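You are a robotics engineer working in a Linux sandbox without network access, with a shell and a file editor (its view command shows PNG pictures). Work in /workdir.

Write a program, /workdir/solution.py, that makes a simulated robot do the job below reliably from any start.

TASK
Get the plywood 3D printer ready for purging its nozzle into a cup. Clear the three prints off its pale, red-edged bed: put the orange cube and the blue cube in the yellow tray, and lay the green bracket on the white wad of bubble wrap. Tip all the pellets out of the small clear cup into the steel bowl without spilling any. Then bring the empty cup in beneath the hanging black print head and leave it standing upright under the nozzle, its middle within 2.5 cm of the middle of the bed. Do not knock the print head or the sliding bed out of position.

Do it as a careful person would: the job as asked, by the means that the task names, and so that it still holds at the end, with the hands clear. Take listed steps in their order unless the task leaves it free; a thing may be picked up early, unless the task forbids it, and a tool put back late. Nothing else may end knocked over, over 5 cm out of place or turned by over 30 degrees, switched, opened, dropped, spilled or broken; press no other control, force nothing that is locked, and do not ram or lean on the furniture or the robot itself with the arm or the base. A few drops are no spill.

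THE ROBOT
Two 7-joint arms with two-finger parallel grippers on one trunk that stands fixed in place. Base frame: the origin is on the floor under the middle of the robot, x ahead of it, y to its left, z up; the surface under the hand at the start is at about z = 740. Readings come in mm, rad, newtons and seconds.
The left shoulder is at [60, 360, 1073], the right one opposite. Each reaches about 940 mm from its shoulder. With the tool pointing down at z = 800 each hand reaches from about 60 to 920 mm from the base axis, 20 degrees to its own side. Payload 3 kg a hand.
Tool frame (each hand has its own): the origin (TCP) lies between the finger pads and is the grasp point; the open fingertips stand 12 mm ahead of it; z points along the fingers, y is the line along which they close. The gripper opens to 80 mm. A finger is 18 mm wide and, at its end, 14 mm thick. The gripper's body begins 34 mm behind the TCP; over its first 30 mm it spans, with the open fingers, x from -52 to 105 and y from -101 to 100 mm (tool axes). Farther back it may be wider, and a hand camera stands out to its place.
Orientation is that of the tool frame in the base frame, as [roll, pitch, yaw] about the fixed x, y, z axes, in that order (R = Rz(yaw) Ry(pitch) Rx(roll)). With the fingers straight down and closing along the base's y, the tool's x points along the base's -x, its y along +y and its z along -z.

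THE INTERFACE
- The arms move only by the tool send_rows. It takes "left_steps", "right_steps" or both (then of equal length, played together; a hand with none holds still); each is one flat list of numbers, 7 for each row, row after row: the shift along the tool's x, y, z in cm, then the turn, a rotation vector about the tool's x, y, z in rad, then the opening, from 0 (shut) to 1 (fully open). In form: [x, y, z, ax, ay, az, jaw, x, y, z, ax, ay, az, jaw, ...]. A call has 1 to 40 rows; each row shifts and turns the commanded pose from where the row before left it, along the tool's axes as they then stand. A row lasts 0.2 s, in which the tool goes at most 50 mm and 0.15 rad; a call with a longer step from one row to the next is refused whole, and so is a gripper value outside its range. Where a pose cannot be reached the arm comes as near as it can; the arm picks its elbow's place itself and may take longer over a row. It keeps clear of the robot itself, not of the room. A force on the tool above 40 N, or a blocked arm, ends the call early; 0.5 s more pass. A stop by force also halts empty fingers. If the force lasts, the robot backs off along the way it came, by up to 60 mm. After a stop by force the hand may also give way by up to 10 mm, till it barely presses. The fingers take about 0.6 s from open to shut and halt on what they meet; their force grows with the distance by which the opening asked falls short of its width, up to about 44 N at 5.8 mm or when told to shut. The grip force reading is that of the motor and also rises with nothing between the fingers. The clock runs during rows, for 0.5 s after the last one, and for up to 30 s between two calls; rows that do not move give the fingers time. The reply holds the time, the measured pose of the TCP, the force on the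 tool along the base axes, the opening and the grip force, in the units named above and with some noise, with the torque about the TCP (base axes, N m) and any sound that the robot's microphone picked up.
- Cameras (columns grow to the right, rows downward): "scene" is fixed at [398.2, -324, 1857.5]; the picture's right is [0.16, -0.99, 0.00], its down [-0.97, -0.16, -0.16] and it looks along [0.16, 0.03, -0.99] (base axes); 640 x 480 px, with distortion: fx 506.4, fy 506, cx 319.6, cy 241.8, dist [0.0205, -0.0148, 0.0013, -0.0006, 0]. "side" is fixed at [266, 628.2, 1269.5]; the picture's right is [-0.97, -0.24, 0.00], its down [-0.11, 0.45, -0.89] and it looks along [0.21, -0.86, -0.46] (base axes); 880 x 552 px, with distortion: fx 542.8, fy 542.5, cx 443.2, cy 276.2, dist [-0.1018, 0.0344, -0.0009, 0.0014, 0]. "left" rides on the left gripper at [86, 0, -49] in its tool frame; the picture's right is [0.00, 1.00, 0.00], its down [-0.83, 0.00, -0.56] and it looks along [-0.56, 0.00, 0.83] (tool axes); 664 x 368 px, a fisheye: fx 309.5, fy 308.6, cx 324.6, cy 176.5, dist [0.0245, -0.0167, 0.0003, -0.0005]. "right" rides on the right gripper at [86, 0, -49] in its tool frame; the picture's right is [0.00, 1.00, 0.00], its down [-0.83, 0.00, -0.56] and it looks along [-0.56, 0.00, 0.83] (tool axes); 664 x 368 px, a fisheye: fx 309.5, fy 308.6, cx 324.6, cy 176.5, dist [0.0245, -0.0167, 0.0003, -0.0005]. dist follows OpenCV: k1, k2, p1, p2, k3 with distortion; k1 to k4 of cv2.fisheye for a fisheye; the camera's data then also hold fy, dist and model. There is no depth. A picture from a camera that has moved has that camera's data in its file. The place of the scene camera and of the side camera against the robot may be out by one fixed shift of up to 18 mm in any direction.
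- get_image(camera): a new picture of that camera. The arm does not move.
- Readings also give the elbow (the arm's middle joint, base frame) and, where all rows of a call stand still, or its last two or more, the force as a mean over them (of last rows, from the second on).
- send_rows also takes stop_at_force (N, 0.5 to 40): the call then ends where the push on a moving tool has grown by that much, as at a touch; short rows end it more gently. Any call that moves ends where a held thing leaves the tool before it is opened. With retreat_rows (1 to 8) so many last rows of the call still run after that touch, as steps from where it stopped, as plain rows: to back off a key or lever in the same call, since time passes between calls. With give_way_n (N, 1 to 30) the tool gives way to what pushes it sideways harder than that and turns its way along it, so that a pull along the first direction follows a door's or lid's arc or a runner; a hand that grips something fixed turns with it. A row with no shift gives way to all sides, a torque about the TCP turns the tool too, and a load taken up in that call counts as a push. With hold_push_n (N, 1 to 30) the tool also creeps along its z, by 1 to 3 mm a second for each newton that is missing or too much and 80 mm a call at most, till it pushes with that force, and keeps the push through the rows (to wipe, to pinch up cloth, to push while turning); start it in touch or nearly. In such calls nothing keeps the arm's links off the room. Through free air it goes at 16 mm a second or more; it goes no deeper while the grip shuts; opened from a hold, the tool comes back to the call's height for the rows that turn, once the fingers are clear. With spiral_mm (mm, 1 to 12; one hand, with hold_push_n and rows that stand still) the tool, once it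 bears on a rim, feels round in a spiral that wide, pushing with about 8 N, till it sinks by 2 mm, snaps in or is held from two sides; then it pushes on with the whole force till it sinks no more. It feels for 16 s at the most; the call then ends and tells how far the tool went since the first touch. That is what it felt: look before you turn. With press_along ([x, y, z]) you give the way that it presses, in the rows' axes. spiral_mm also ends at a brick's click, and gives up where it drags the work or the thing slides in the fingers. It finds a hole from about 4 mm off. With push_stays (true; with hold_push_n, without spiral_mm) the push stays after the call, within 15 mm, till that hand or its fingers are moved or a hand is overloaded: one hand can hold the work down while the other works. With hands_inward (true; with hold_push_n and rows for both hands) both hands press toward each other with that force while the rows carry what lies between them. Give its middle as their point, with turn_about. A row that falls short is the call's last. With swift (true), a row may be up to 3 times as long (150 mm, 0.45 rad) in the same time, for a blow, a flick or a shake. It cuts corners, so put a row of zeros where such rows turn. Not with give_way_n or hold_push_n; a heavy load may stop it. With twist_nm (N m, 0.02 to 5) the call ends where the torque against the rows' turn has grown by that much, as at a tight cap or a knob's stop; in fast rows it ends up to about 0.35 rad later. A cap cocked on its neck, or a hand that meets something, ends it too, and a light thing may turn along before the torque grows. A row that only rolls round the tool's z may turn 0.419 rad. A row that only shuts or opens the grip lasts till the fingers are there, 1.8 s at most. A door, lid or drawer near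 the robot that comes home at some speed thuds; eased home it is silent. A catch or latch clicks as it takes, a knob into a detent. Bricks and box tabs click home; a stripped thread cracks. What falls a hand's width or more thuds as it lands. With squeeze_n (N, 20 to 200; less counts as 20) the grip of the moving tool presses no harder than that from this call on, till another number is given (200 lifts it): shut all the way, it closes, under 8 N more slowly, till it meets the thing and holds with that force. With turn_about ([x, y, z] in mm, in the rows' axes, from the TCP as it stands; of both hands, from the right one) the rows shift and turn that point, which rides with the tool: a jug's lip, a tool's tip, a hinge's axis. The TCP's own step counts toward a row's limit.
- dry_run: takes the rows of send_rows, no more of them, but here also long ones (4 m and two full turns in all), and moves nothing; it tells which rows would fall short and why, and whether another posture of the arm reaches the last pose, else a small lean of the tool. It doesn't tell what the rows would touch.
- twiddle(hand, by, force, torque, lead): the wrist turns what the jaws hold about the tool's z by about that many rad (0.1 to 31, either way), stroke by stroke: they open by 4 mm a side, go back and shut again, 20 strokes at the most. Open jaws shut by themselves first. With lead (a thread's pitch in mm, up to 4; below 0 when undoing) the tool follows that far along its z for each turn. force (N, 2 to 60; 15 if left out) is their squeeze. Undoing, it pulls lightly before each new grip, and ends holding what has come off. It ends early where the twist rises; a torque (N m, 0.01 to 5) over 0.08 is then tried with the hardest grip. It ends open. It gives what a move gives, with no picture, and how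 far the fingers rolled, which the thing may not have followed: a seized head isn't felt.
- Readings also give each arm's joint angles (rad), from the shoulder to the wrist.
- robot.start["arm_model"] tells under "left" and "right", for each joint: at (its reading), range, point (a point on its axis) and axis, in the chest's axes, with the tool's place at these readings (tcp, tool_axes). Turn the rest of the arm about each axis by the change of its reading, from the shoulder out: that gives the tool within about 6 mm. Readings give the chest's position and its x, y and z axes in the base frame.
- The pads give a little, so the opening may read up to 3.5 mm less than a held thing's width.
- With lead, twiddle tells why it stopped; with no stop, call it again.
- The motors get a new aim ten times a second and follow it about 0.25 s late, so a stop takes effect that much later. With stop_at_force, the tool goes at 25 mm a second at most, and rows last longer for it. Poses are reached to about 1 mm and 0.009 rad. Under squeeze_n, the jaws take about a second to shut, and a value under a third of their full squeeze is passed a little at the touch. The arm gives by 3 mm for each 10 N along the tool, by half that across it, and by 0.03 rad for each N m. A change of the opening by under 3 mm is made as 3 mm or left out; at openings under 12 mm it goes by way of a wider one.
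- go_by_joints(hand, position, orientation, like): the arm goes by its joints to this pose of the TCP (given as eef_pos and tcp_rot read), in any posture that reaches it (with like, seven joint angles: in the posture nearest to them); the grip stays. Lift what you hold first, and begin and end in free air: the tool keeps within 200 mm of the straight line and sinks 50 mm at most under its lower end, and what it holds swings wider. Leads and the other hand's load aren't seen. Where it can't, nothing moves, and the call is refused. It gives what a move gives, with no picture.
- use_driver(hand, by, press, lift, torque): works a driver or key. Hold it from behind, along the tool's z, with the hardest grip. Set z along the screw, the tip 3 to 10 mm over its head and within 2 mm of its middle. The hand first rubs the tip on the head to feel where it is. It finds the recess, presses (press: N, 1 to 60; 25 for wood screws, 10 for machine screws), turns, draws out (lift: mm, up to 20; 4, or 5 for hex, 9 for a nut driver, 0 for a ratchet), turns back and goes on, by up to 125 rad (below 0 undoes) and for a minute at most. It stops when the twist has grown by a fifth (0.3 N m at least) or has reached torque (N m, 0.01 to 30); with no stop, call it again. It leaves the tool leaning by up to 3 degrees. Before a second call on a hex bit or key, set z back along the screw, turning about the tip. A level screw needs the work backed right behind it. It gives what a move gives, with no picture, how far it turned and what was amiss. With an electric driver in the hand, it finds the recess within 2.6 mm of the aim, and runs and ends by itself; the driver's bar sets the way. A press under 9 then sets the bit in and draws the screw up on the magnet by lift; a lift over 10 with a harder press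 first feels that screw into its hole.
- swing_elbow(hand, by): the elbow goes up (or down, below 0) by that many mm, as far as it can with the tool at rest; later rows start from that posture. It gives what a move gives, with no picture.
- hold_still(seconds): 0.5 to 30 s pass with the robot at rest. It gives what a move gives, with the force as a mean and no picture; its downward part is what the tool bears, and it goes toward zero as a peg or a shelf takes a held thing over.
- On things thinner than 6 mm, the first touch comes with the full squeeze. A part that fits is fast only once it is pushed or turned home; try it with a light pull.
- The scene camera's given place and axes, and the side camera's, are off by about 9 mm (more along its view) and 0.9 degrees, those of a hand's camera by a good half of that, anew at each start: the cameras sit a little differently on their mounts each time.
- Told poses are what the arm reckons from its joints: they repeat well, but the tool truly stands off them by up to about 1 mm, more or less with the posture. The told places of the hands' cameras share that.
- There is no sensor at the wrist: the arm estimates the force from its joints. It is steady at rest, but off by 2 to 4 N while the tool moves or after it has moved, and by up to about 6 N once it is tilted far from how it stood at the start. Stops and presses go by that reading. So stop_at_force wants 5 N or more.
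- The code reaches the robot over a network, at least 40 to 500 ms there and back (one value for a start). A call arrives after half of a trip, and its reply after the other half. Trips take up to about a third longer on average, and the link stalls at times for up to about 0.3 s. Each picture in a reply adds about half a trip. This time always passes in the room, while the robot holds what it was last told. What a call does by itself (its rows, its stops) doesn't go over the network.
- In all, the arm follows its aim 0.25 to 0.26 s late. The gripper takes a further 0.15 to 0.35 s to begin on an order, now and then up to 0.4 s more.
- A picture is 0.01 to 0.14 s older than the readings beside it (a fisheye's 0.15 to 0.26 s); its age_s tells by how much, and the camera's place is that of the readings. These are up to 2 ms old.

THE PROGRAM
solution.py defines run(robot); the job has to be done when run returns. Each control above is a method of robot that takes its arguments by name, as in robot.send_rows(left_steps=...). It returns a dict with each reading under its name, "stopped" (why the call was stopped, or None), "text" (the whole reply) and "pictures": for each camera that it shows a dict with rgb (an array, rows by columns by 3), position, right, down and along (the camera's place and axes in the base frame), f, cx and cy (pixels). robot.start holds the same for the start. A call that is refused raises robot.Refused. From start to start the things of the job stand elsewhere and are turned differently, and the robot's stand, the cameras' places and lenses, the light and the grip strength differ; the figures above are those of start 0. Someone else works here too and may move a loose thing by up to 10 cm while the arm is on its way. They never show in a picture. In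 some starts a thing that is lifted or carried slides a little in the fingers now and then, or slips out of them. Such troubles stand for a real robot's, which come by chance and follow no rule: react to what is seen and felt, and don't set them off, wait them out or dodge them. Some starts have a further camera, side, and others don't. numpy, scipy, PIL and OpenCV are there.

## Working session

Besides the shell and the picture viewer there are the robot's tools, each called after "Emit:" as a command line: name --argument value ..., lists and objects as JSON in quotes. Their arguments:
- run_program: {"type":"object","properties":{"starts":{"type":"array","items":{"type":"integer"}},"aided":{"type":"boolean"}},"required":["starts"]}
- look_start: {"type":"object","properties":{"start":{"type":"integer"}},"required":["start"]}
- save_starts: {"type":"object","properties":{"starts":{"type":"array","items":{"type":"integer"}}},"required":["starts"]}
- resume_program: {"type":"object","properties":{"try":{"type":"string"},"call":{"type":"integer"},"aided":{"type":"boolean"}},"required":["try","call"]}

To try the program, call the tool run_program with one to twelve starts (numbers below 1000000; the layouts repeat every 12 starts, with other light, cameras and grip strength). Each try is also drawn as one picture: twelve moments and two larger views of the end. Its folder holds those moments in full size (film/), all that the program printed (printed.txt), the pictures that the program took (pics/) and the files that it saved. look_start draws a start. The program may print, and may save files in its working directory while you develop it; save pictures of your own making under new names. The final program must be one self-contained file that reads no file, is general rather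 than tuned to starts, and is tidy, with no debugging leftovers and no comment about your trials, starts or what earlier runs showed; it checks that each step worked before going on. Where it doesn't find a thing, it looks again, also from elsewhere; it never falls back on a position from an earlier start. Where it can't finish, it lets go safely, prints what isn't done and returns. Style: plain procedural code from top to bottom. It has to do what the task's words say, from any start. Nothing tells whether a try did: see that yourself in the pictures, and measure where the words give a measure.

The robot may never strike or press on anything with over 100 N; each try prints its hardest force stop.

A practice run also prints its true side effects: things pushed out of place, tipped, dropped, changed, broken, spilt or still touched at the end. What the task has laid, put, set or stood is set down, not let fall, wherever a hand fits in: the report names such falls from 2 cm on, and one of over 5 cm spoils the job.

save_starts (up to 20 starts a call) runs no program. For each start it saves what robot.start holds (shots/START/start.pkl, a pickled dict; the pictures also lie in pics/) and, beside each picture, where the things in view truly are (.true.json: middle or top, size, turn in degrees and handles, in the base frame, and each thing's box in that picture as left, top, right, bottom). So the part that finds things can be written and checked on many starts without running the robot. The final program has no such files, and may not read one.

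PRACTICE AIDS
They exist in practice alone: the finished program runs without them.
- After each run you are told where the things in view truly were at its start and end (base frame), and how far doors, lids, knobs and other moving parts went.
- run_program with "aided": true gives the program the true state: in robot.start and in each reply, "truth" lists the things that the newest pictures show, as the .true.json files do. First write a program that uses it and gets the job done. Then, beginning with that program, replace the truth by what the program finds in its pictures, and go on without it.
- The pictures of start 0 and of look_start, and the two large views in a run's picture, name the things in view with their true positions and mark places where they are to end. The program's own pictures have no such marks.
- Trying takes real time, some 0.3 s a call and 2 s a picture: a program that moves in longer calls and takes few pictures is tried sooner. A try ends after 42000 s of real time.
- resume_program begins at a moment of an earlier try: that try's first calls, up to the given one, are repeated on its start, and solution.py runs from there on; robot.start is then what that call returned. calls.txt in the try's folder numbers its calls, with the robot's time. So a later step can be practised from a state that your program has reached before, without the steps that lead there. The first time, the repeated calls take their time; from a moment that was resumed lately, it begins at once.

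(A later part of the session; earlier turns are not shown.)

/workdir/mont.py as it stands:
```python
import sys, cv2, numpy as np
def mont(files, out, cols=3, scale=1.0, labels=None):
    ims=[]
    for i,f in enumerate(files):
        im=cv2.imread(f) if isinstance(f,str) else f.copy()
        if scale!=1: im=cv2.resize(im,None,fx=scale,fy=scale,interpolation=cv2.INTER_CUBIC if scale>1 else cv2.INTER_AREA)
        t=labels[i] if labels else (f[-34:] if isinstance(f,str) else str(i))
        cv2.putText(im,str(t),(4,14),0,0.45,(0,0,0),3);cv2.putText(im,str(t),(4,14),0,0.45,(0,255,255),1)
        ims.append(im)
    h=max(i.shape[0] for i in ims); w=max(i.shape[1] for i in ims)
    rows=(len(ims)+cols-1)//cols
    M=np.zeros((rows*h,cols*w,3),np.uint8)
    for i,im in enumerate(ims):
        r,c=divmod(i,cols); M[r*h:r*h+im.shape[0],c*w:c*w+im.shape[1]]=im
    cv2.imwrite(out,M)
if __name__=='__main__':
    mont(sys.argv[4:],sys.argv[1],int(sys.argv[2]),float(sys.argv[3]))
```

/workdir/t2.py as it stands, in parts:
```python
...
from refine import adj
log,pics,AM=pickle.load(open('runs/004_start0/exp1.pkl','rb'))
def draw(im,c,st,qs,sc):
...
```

View /workdir/tmp/a.png

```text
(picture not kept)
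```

```bash
cd /workdir
d=runs/005_start0; sed -i 's#runs/004_start0#runs/005_start0#' kin.py; python3 kin.py | cut -c1-100; python3 - <<'E'
import cv2,glob
from mont import mont
d='runs/005_start0/pics/'
L=lambda c,k: cv2.imread(sorted(glob.glob(d+f'*_{c}.png'))[k])
up=lambda im,s: cv2.resize(im,None,fx=s,fy=s,interpolation=cv2.INTER_CUBIC)
mont([up(L('side',-1)[230:414,320:652],2),up(L('scene',-1)[190:374,60:392],2),up(L('left',-1)[184:368,200:532],2),L('right',2),L('right',3),L('right',4)],'tmp/a.png',3)
E
```

```text
14 [ 0.87 -0.97 -0.68  2.32 -0.55  1.66 -1.19] fk 0.3 null dev 0.002 to rest 0.10 to mid -1.19 dt 3.
15 [-0.23  0.25  0.29  2.11  1.59 -0.08 -1.61] fk 1.1 null dev -0.046 to rest 0.62 to mid 0.46 dt 4.
1 [ 0.46  0.27 -0.47  2.08  1.98  0.08 -1.89] fk 0.4 null dev 0.951 to rest 0.20 to mid -0.05 dt 2.2
1 [ 0.52  0.28 -0.55  2.06  2.25  0.13 -2.14] fk 0.5 null dev 0.002 to rest 0.55 to mid 0.25 dt 0.8
1 [ 0.58  0.28 -0.64  2.07  2.44  0.19 -2.34] fk 1.3 null dev 0.002 to rest 0.65 to mid 0.34 dt 1.0
1 [ 0.62  0.27 -0.71  2.1   2.6   0.27 -2.49] fk 0.5 null dev 0.002 to rest 0.53 to mid 0.27 dt 0.9
4 [ 0.32  0.37 -0.64  2.02  1.7   0.73 -2.01] fk 0.4 null dev -0.005 to rest -0.87 to mid -0.83 dt 1
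7 [ 0.92  0.63 -0.92  1.81  2.69 -0.1  -2.05] fk 1.0 null dev 0.220 to rest 3.21 to mid 2.56 dt 2.4
14 [ 1.87  0.66 -1.44  2.43  0.92  0.86  0.1 ] fk 0.4 null dev -0.735 to rest -1.63 to mid -0.76 dt 
7 [ 2.02  0.96 -0.97  2.52  1.81 -0.04 -0.18] fk 0.9 null dev 0.030 to rest -0.15 to mid -0.56 dt 2.
7 [ 1.96  1.23 -0.98  2.4   2.04  0.14 -0.29] fk 0.7 null dev -0.002 to rest -0.35 to mid -0.67 dt 2
1 [ 1.96  1.23 -0.98  2.4   2.03  0.15 -0.3 ] fk 0.5 null dev 0.001 to rest -0.39 to mid -0.70 dt 1.
1 [ 1.96  1.23 -0.98  2.4   2.04  0.16 -0.3 ] fk 0.6 null dev -0.000 to rest -0.39 to mid -0.70 dt 0
4 [ 1.96  1.12 -1.02  2.44  1.92  0.09 -0.26] fk 0.5 null dev -0.005 to rest -0.50 to mid -0.76 dt 2
28 [ 1.36  0.29 -0.93  2.37  0.55  0.78 -2.6 ] fk 0.6 null dev -0.034 to rest -2.45 to mid -2.01 dt 
5 [ 1.65  0.43 -0.98  2.39  0.42  0.48 -2.28] fk 1.1 null dev 0.006 to rest -2.62 to mid -1.96 dt 1.
5 [ 1.9   0.72 -1.08  2.46  0.38  0.27 -2.03] fk 0.2 null dev 0.003 to rest -2.18 to mid -1.43 dt 2.
8 [ 2.06  1.02 -1.1   2.46  0.4   0.22 -1.82] fk 0.6 null dev -0.018 to rest -1.96 to mid -1.21 dt 2
6 [ 2.18  1.22 -1.11  2.45  0.44  0.26 -1.72] fk 0.3 null dev 0.043 to rest -2.02 to mid -1.24 dt 2.
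6 [ 2.29  1.43 -1.11  2.43  0.42  0.33 -1.58] fk 0.5 null dev -0.014 to rest -2.07 to mid -1.27 dt 2
6 [ 2.27  1.37 -1.12  2.4  -0.17  0.41 -1.06] fk 0.5 null dev -0.730 to rest -1.62 to mid -0.85 dt 2
6 [ 2.34  1.5  -1.1   2.35 -0.22  0.55 -0.96] fk 0.3 null dev -0.048 to rest -1.83 to mid -1.01 dt 2
13 [ 1.2   0.23 -0.62  2.34  0.25  0.62 -2.23] fk 0.7 null dev -0.061 to rest -1.84 to mid -1.57 dt 
```

View /workdir/tmp/a.png

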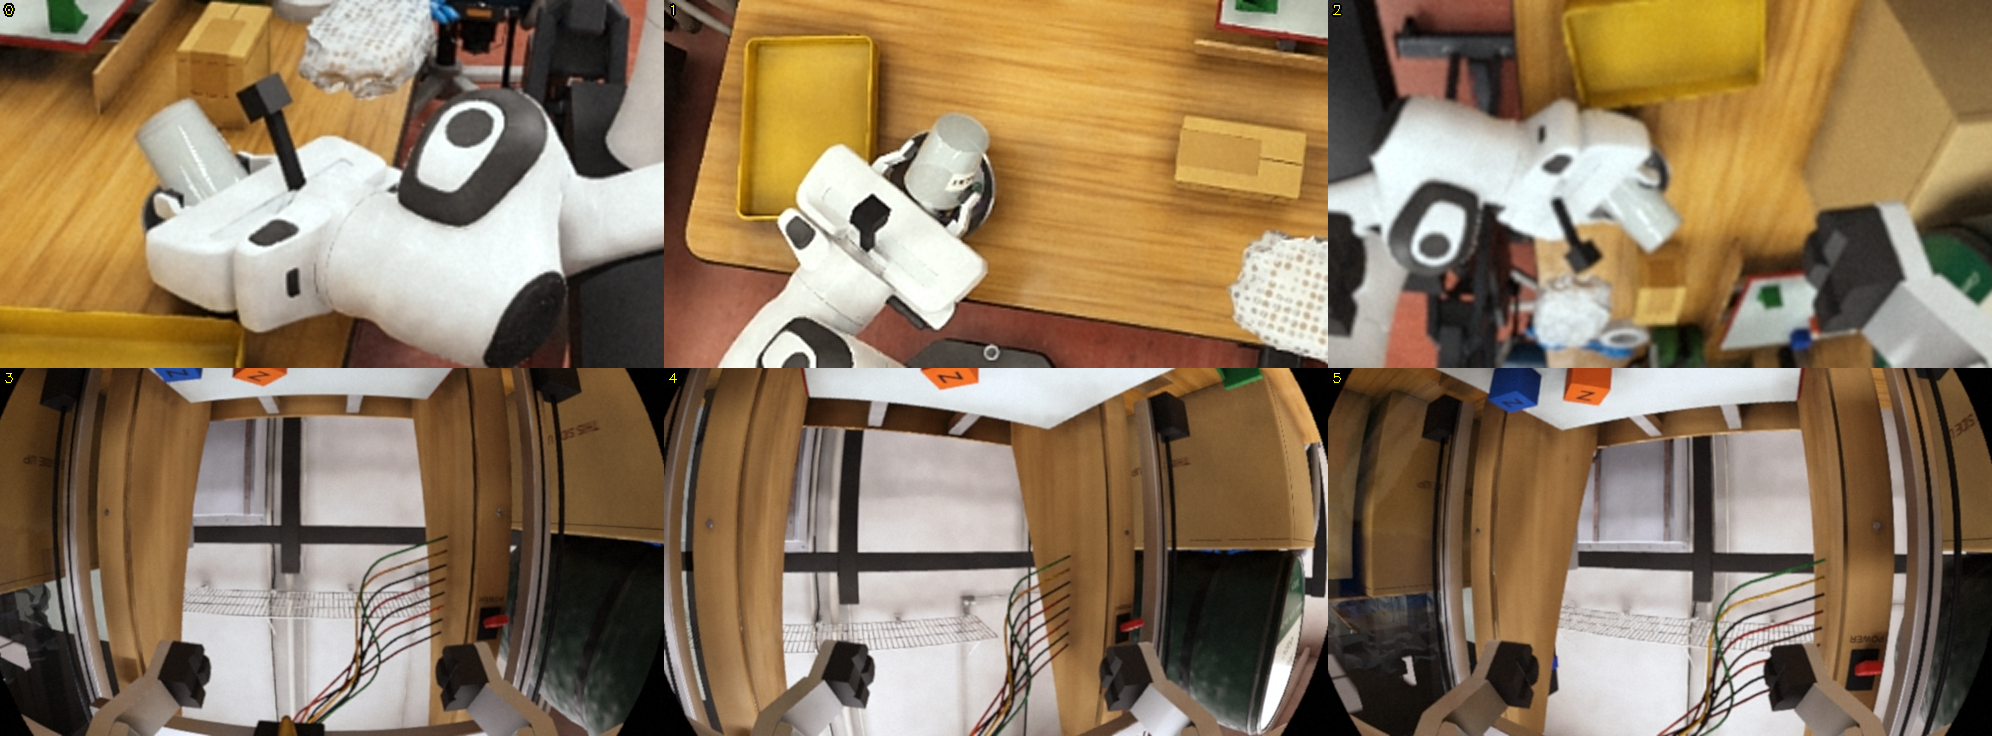

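```bash
cd /workdir && ls -la && cat arm.py && cat geo.py && cat tr.py mont.py
```

```text
total 88
drwxr-xr-x  7 agent agent 4096 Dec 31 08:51 .
drwxr-xr-x 22 root  root  4096 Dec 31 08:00 ..
-rw-r--r--  1 agent agent 4294 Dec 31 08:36 arm.py
-rw-r--r--  1 agent agent 2280 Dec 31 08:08 geo.py
-rw-r--r--  1 agent agent 1472 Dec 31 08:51 kin.py
-rw-r--r--  1 agent agent  885 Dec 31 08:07 mont.py
-rw-r--r--  1 agent agent  901 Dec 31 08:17 ov.py
drwxr-xr-x  2 agent agent 4096 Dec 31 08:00 pics
-rw-r--r--  1 agent agent 2686 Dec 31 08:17 refine.py
drwxr-xr-x  5 agent agent 4096 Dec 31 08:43 runs
drwxr-xr-x 42 agent agent 4096 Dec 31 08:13 shots
-rw-r--r--  1 agent agent 3454 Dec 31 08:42 solution.py
drwxr-xr-x  3 agent agent 4096 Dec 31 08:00 start0
-rw-r--r--  1 agent agent 1332 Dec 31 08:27 t1.py
-rw-r--r--  1 agent agent 1133 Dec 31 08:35 t2.py
-rw-r--r--  1 agent agent  839 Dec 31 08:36 t3.py
-rw-r--r--  1 agent agent 1638 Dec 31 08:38 t4.py
-rw-r--r--  1 agent agent 1401 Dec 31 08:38 t5.py
drwxr-xr-x  2 agent agent 4096 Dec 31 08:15 tmp
-rw-r--r--  1 agent agent  881 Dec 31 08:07 tr.py
import numpy as np
from scipy.spatial.transform import Rotation as Ro
np.set_printoptions(suppress=True,precision=2,linewidth=200)
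def turn(v): return Ro.from_rotvec(v).as_matrix()
def build(start,hand):
    m=start['arm_model'][hand]; ch=np.array(start['chest position'])
    P=np.array(m['point'])+ch; A=np.array(m['axis']); A/=np.linalg.norm(A,axis=1,keepdims=True)
    tcp=np.array(m['tcp'])+ch; T=Ro.from_matrix(np.array(m['tool_axes']).T).as_matrix()
    fore=A[4]*np.sign(A[4]@(P[4]-P[3]))
    B=[(2,P[1]+(P[2]-P[1])*s,62) for s in(.4,.6,.8)]
    B+=[(3,P[3]+A[3]*s,57) for s in(-62,0,62)]
    B+=[(4,P[4]-fore*s,60) for s in(330,280,230)]
    B+=[(4,P[4]-fore*a+A[5]*b,r) for a,b,r in((180,35,52),(135,72,40),(90,88,36),(50,92,38),(0,82,50),(0,40,54),(0,0,54))]
    H=[(6,(0,0,-z),48) for z in(120,155,190,225)]
    H+=[(6,(26*np.cos(a),26*np.sin(a),-269),22) for a in np.arange(6)*np.pi/3]
    H+=[(6,(0,y,-54),22) for y in np.linspace(-82,82,9)]
    H+=[(6,(0,y,-z),r) for y in(-72,-36,0,36,72) for z,r in((78,31),(105,33))]
    H+=[(6,(0,y,-130),26) for y in(-65,65)]
    H+=[(6,(95,0,-61),21),(6,(68,0,-74),12),(6,(45,0,-82),12)]
    B+=[(k,tcp+T@np.array(p),r) for k,p,r in H]
    return dict(P=P,A=A,at=np.array(m['at']),range=np.array(m['range']),tcp=tcp,T=T,link=np.array([b[0] for b in B]),C=np.array([b[1] for b in B]),r=np.array([b[2] for b in B],float))
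def frames(M,q):
    R=np.tile(np.eye(3),(len(q),1,1)); t=np.zeros((len(q),3)); Rs=[];ts=[]
    for i in range(7):
        a=M['A'][i]; K=np.cross(np.eye(3),a); d=(q[:,i]-M['at'][i])[:,None,None]
        Q=np.eye(3)+np.sin(d)*K+(1-np.cos(d))*(K@K)
        t=t+(R@(M['P'][i]-Q@M['P'][i])[...,None])[...,0]; R=R@Q; Rs.append(R);ts.append(t)
    return np.stack(Rs,1),np.stack(ts,1)
def balls(M,q):
    R,t=frames(M,q); return np.einsum('nkij,kj->nki',R[:,M['link']],M['C'])+t[:,M['link']]
def jac(M,q):
    R,t=frames(M,q); p=R[:,6]@M['tcp']+t[:,6]; T=R[:,6]@M['T']
    A=np.einsum('nkij,kj->nki',R,M['A']); P=np.einsum('nkij,kj->nki',R,M['P'])+t
    return np.concatenate([np.cross(A,p[:,None]-P)/1000,A],2).transpose(0,2,1),p,T
def ikstep(M,q,p,T,it=2,cap=.5):
    for _ in range(it):
        J,p0,T0=jac(M,q); e=np.concatenate([(p-p0)/1000,Ro.from_matrix(T@T0.transpose(0,2,1)).as_rotvec()],1)
        dq=(J.transpose(0,2,1)@np.linalg.solve(J@J.transpose(0,2,1)+1e-5*np.eye(6),e[...,None]))[...,0]
        q=q+dq*np.minimum(1,cap/(np.abs(dq).max(1,keepdims=True)+1e-9))
    return q,np.linalg.norm(e,axis=1)
# lo, hi, yaw about (lo+hi)/2
def bx(x0,x1,y0,y1,z0,z1,yaw=0): return ((x0+x1)/2,(y0+y1)/2,(z0+z1)/2,x1-x0,y1-y0,z1-z0,yaw)
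ROOM=dict(table=bx(-480,400,-900,700,700,740),bed=bx(-155,140,-160,160,740,812),head=bx(-40,4,-25,25,1098,1172),nozzle=bx(-28,-14,-7,7,1074,1100),bar=bx(4,26,-200,190,1119,1142),
 sideL=bx(35,280,152,215,740,1280),sideR=bx(35,280,-215,-152,740,1280),rodL=bx(15,45,190,250,740,1450),rodR=bx(15,45,-250,-190,740,1290),motL=bx(2,46,208,254,740,838),motR=bx(2,46,-254,-208,740,838),
 beam=bx(42,150,-215,215,1195,1380),wires=bx(90,170,-20,160,965,1200),muffs=(-210,-168,809,117,75,138,np.radians(-20)),carton=bx(-309,-239,28,158,740,825),camp=bx(-90,290,310,640,740,958),bag=bx(-80,360,308,602,958,1250),
 desk=(-625,-373,1156,550,600,36,-.085),console=(-520,-330,1060,330,400,160,-.085),encl=bx(-260,300,-900,-305,740,1250))
def sdf(P,B):
    d=P[...,None,:]-B[:,:3]; c,s=np.cos(B[:,6]),np.sin(B[:,6])
    e=np.abs(np.stack([c*d[...,0]+s*d[...,1],c*d[...,1]-s*d[...,0],d[...,2]],-1))-B[:,3:6]/2
    return np.linalg.norm(np.maximum(e,0),axis=-1)+np.minimum(e.max(-1),0)
def aim(h,th,lam=0):
    h,th,lam=np.broadcast_arrays(h,th,lam)
    return Ro.from_euler('ZYX',np.stack([h,-th,180+lam],-1).reshape(-1,3),degrees=True).as_matrix()
def solve(M,p,h,th,lam,sw,n=5):
    """from an upright posture over p with elbow offset sw, tilt in n steps"""
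    az=np.arctan2(p[:,1]-M['P'][0,1],p[:,0]-60); sg=M['A'][0,2]
    q7=sg*(az-(np.radians(h)-np.pi)); q7=(q7+.785+np.pi)%(2*np.pi)-np.pi-.785
    q=np.stack([sg*az+sw,0*az+.3,-sw,0*az+2.1,0*az,0*az+.75,q7],1)
    q,e=ikstep(M,q,p,aim(h,th*0,lam*0),4)
    for k in range(1,n+1): q,e=ikstep(M,q,p,aim(h,th*k/n,lam*k/n),2)
    q,e=ikstep(M,q,p,aim(h,th,lam),2)
    return q,e
def margin(M,q): return np.minimum(q-M['range'][:,0],M['range'][:,1]-q)
import numpy as np, cv2, json, pickle
from tr import truth
def loadcam(path):
    c=json.load(open(path.replace('.png','.json')))
    for k in ['position','right','down','along','dist']: c[k]=np.array(c[k],float)
    c['rgb']=cv2.imread(path)[:,:,::-1].copy()
    return c
def KR(c):
    return np.array([[c['f'],0,c['cx']],[0,c.get('fy',c['f']),c['cy']],[0,0,1.]]), np.array([c['right'],c['down'],c['along']])
def proj(c,P):
    K,R=KR(c); Q=(np.asarray(P,float).reshape(-1,3)-c['position'])@R.T
    d=c['dist']
    if c['model']=='fisheye':
        r=np.hypot(Q[:,0],Q[:,1])+1e-9; th=np.arctan2(r,Q[:,2]); t2=th*th
        s=th*(1+t2*(d[0]+t2*(d[1]+t2*(d[2]+t2*d[3]))))/r
        uv=np.c_[Q[:,0]*s*K[0,0]+K[0,2],Q[:,1]*s*K[1,1]+K[1,2]]; uv[th>1.45]=np.nan
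        return uv
    uv=cv2.projectPoints(Q,np.zeros(3),np.zeros(3),K,d)[0].reshape(-1,2)
    uv[(Q[:,2]<=1)|(np.hypot(Q[:,0],Q[:,1])>1.3*Q[:,2])]=np.nan
    return uv
def rays(c,uv):
    K,R=KR(c); uv=np.asarray(uv,float).reshape(-1,1,2)
    n=(cv2.fisheye.undistortPoints(uv,K,c['dist']) if c['model']=='fisheye' else cv2.undistortPoints(uv,K,c['dist'])).reshape(-1,2)
    v=np.c_[n,np.ones(len(n))]@R
    return v/np.linalg.norm(v,axis=1,keepdims=True)
def onz(c,uv,z):
    v=rays(c,uv); return c['position']+v*((z-c['position'][2])/v[:,2])[:,None]
def tri(obs):
    A=np.zeros((3,3));b=np.zeros(3)
    for o,v in obs:
        M=np.eye(3)-np.outer(v,v);A+=M;b+=M@o
    p=np.linalg.solve(A,b)
    return p,[round(float(np.linalg.norm(np.cross(p-o,v))),1) for o,v in obs]
def bed(s):
    t=[t for t in truth(s%12) if t['name']=='plywood printer bed'][0]
    return np.array([*t['centre'][:2],0.])
def drawbox(im,c,cen,size,yaw=0,col=(0,255,0),sc=1):
    cs,sn=np.cos(np.radians(yaw)),np.sin(np.radians(yaw)); R=np.array([[cs,-sn,0],[sn,cs,0],[0,0,1]])
    V=np.array([[i,j,k] for i in(-.5,.5) for j in(-.5,.5) for k in(-.5,.5)])
    P=(V*size)@R.T+cen
    for a in range(8):
        for b in range(a):
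            if np.abs(V[a]-V[b]).sum()==1:
                uv=(proj(c,np.linspace(P[a],P[b],30))+.5)*sc-.5
                for p,q in zip(uv[:-1],uv[1:]):
                    if np.isfinite(p).all() and np.isfinite(q).all(): cv2.line(im,tuple(np.round(p).astype(int)),tuple(np.round(q).astype(int)),col,1,cv2.LINE_AA)
import json,pickle,sys,glob
def truth(s):
    out=[];seen=set()
    for c in ['scene','right','left','side']:
        try: d=json.load(open(f'shots/{s}/pics/000_{c}.true.json'))
        except FileNotFoundError: continue
        for t in d['things']:
            k=(t['name'],tuple(t.get('centre',t.get('top'))))
            if k in seen: continue
            seen.add(k); out.append(t)
    return out
if __name__=='__main__':
  for s in map(int,sys.argv[1:]):
    d=pickle.load(open(f'shots/{s}/start.pkl','rb'))
    print('==',s,d['left_eef_pos'],d['right_eef_pos'],d['right_tcp_rot'],d['chest position'],list(d['pictures']), d['pictures']['scene']['position'])
    for t in sorted(truth(s),key=lambda t:t['name']):
        print('   ',t['name'],t.get('centre',t.get('top')),t.get('size',''),t.get('yaw',''),t.get('tilt',''),t.get('axis',''),t.get('now',''),t.get('handles',''))
import sys, cv2, numpy as np
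def mont(files, out, cols=3, scale=1.0, labels=None):
    ims=[]
    for i,f in enumerate(files):
        im=cv2.imread(f) if isinstance(f,str) else f.copy()
        if scale!=1: im=cv2.resize(im,None,fx=scale,fy=scale,interpolation=cv2.INTER_CUBIC if scale>1 else cv2.INTER_AREA)
        t=labels[i] if labels else (f[-34:] if isinstance(f,str) else str(i))
        cv2.putText(im,str(t),(4,14),0,0.45,(0,0,0),3);cv2.putText(im,str(t),(4,14),0,0.45,(0,255,255),1)
        ims.append(im)
    h=max(i.shape[0] for i in ims); w=max(i.shape[1] for i in ims)
    rows=(len(ims)+cols-1)//cols
    M=np.zeros((rows*h,cols*w,3),np.uint8)
    for i,im in enumerate(ims):
        r,c=divmod(i,cols); M[r*h:r*h+im.shape[0],c*w:c*w+im.shape[1]]=im
    cv2.imwrite(out,M)
if __name__=='__main__':
    mont(sys.argv[4:],sys.argv[1],int(sys.argv[2]),float(sys.argv[3]))
```

```bash
cd /workdir && cat solution.py && cat t5.py && ls runs shots | head -80
```

```text
import numpy as np, pickle, time
from scipy.spatial.transform import Rotation as Ro
def pose(r,h): return np.array(r[h+'_eef_pos']),Ro.from_euler('xyz',r[h+'_tcp_rot']).as_matrix()
def aim(p): return Ro.from_euler('ZYX',[p[3],-p[4],180+p[5]],degrees=True).as_matrix()
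def run(robot):
    S={'r':robot.start}; log=[]; pics=[]
    for h in('left','right'): S[h]=np.r_[robot.start[h+'_eef_pos'],180,0,0]
    def go(h,*W,jaw=80,chunk=40,step=35,deg=7.5,**kw):
        p0,R0=pose(S['r'],h); rows=[]
        for w in W:
            w=np.array(w,float); d=w-S[h]; n=int(max(np.linalg.norm(d[:3])/step,np.linalg.norm(d[3:])/deg))+1
            for u in np.linspace(S[h],w,n+1)[1:]:
                R=aim(u); rows.append([*(R0.T@(u[:3]-p0)/10),*Ro.from_matrix(R0.T@R).as_rotvec(),jaw/80]); p0,R0=u[:3],R
            S[h]=w
        for k in range(0,len(rows),chunk):
            q0=S['r'][h+'_joint angles']; t0=S['r']['time']
            r=robot.send_rows(**{h+'_steps':[float(v) for v in np.ravel(rows[k:k+chunk])]},**kw)
            log.append(dict(h=h,q0=q0,rows=rows[k:k+chunk],q1=r[h+'_joint angles'],pose0=pose(S['r'],h),pose1=pose(r,h),dt=r['time']-t0))
            S['r']=r
            if r['stopped']: break
        p1,R1=pose(r,h)
        print(h,w.round(),'t',r['time'],'err',(p1-w[:3]).round(1),r['stopped'],np.round(r[h+'_joint angles'],2),r[h+'_wrist_force'],r[h+'_gripper_width'],r[h+'_grip_force'],{k:v for k,v in r.items() if k not in robot.start and 'allow' not in k})
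    def shot(c):
        r=robot.get_image(camera=c); pics.append((c,r['pictures'][c],{k:v for k,v in S['r'].items() if k!='pictures'},r['truth']))
        print('   ',[(t['name'],t['centre'],t.get('tilt')) for t in r['truth'] if 'cup' in t['name'] or 'bowl' in t['name'] or 'pellet' in t['name']])
    go('left',(400,430,1200,90,0,0))
    go('right',(400,-300,1100,180,0,0),(690,-430,1000,180,-45,0)); shot('right')
    go('right',(690,-430,1000,180,-60,0),chunk=1,deg=4); shot('right')
    go('right',(720,-500,1000,205,-55,0)); shot('right')
    go('right',(720,-390,1000,160,-55,0)); shot('right')
    go('right',(600,-350,950,180,0,0),(497,-181,900,160,0,0)); shot('right')
    th=-45; h=160
    def at(c,h,th,loc): return np.r_[np.array(c)-aim([0,0,0,h,th,0])@loc,h,th,0]
    G=at((497,-181,802),h,th,[0,0,4]); P=at((497,-181,802),h,th,[0,0,60])
    go('right',P); shot('right'); shot('side')
    go('right',G,step=8); shot('right')
    go('right',G,jaw=0,squeeze_n=20); go('right',G,jaw=0); shot('right'); shot('side')
    go('right',G+[0,0,30,0,0,0],step=8,jaw=0); shot('right')
    R=aim(G); lip=R.T@(np.array([497+32*np.cos(np.radians(h+180)),-181+32*np.sin(np.radians(h+180)),820])-G[:3]); print('lip',lip)
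    go('right',(497,-170,880,160,-10,0),(490,-150,880,330,-10,0),jaw=0); shot('right')
    h1=330; u=np.array([np.cos(np.radians(h1)),np.sin(np.radians(h1)),0]); b=np.array([455,-59,0])
    go('right',at(b+10*u+[0,0,850],h1,10,lip),jaw=0,step=15,deg=5); shot('right'); shot('left'); shot('scene')
    go('right',at(b+10*u+[0,0,815],h1,30,lip),jaw=0,step=15,deg=5); shot('right'); shot('scene')
    for t,z in((45,795),(55,788),(65,785),(75,785),(85,790)):
        go('right',at(b+10*u+[0,0,z],h1,t,lip),jaw=0,step=15,deg=2); shot('right')
    shot('left'); shot('scene'); shot('side')
    go('right',at(b+10*u+[0,0,820],h1,45,lip),at(b+10*u+[0,0,880],h1,0,lip),jaw=0); shot('right')
    pickle.dump((log,pics,robot.start['arm_model']),open('exp1.pkl','wb'))
from arm import *
from geo import truth,bed
import pickle,itertools,sys,time
st=pickle.load(open('shots/0/start.pkl','rb')); M=build(st,'right'); names=list(ROOM)
def cyl(c,d,z0,z1): return [[c[0],c[1],(z0+z1)/2,d*.94,d*.39,z1-z0,a] for a in np.arange(4)*np.pi/4]
H=np.arange(-180,180,20)
print('        ',' '.join('%4d'%h for h in H))
for s in range(12):
  b=bed(s); B0=np.array(list(ROOM.values()),float); B0[:,:3]+=b
  T={t['name']:t for t in truth(s)}; cup=T['pellet cup']['centre']; bowl=T['sorting bowl']['centre']; tr=T['kitting tray floor']; w=T['wad of bubble wrap']
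  B=np.r_[B0,[[*tr['top'][:2],755,200,140,30,np.radians(tr['yaw'])],[*w['centre'],*w['size'],np.radians(w['yaw'])],[40,-360,900,190,150,330,0]],cyl(bowl,124,740,786)]
  for nm,p0,th in(('grasp-50',[*cup[:2],806],-50),('pour 80',[*bowl[:2],822],80),('place-50',b+[0,0,878],-50)):
    if nm[:2]=='pl' and s not in(0,1,2,8): continue
    G=np.array([(h,th,0,sw) for h in H for sw in(-1.2,-.6,0,.6,1.2)],float)
    p=np.tile(np.array(p0,float),(len(G),1)); q,e=solve(M,p,*G.T,n=10)
    D=sdf(balls(M,q),B)-M['r'][:,None]; D[:,-3:,:2]+=30
    if th>0: D[:,:,-4:]+=30
    c=D.min((1,2)); m=margin(M,q).min(1)*100
    sc=np.where(e<1e-3,np.minimum(c,m),-99).reshape(len(H),-1); i=sc.argmax(1); k=np.arange(len(H))*5+i
    print('%2d %-8s'%(s,nm),' '.join('%3d%s'%(max(v,-99),'j' if m[j]<c[j] else 'c') for v,j in zip(sc.max(1),k)))
runs:
003_start0
004_start0
005_start0

shots:
0
1
10
11
12
13
14
15
16
17
18
19
2
20
21
22
23
24
25
26
27
28
29
3
30
31
32
33
34
35
36
37
38
39
4
5
6
7
8
9
```

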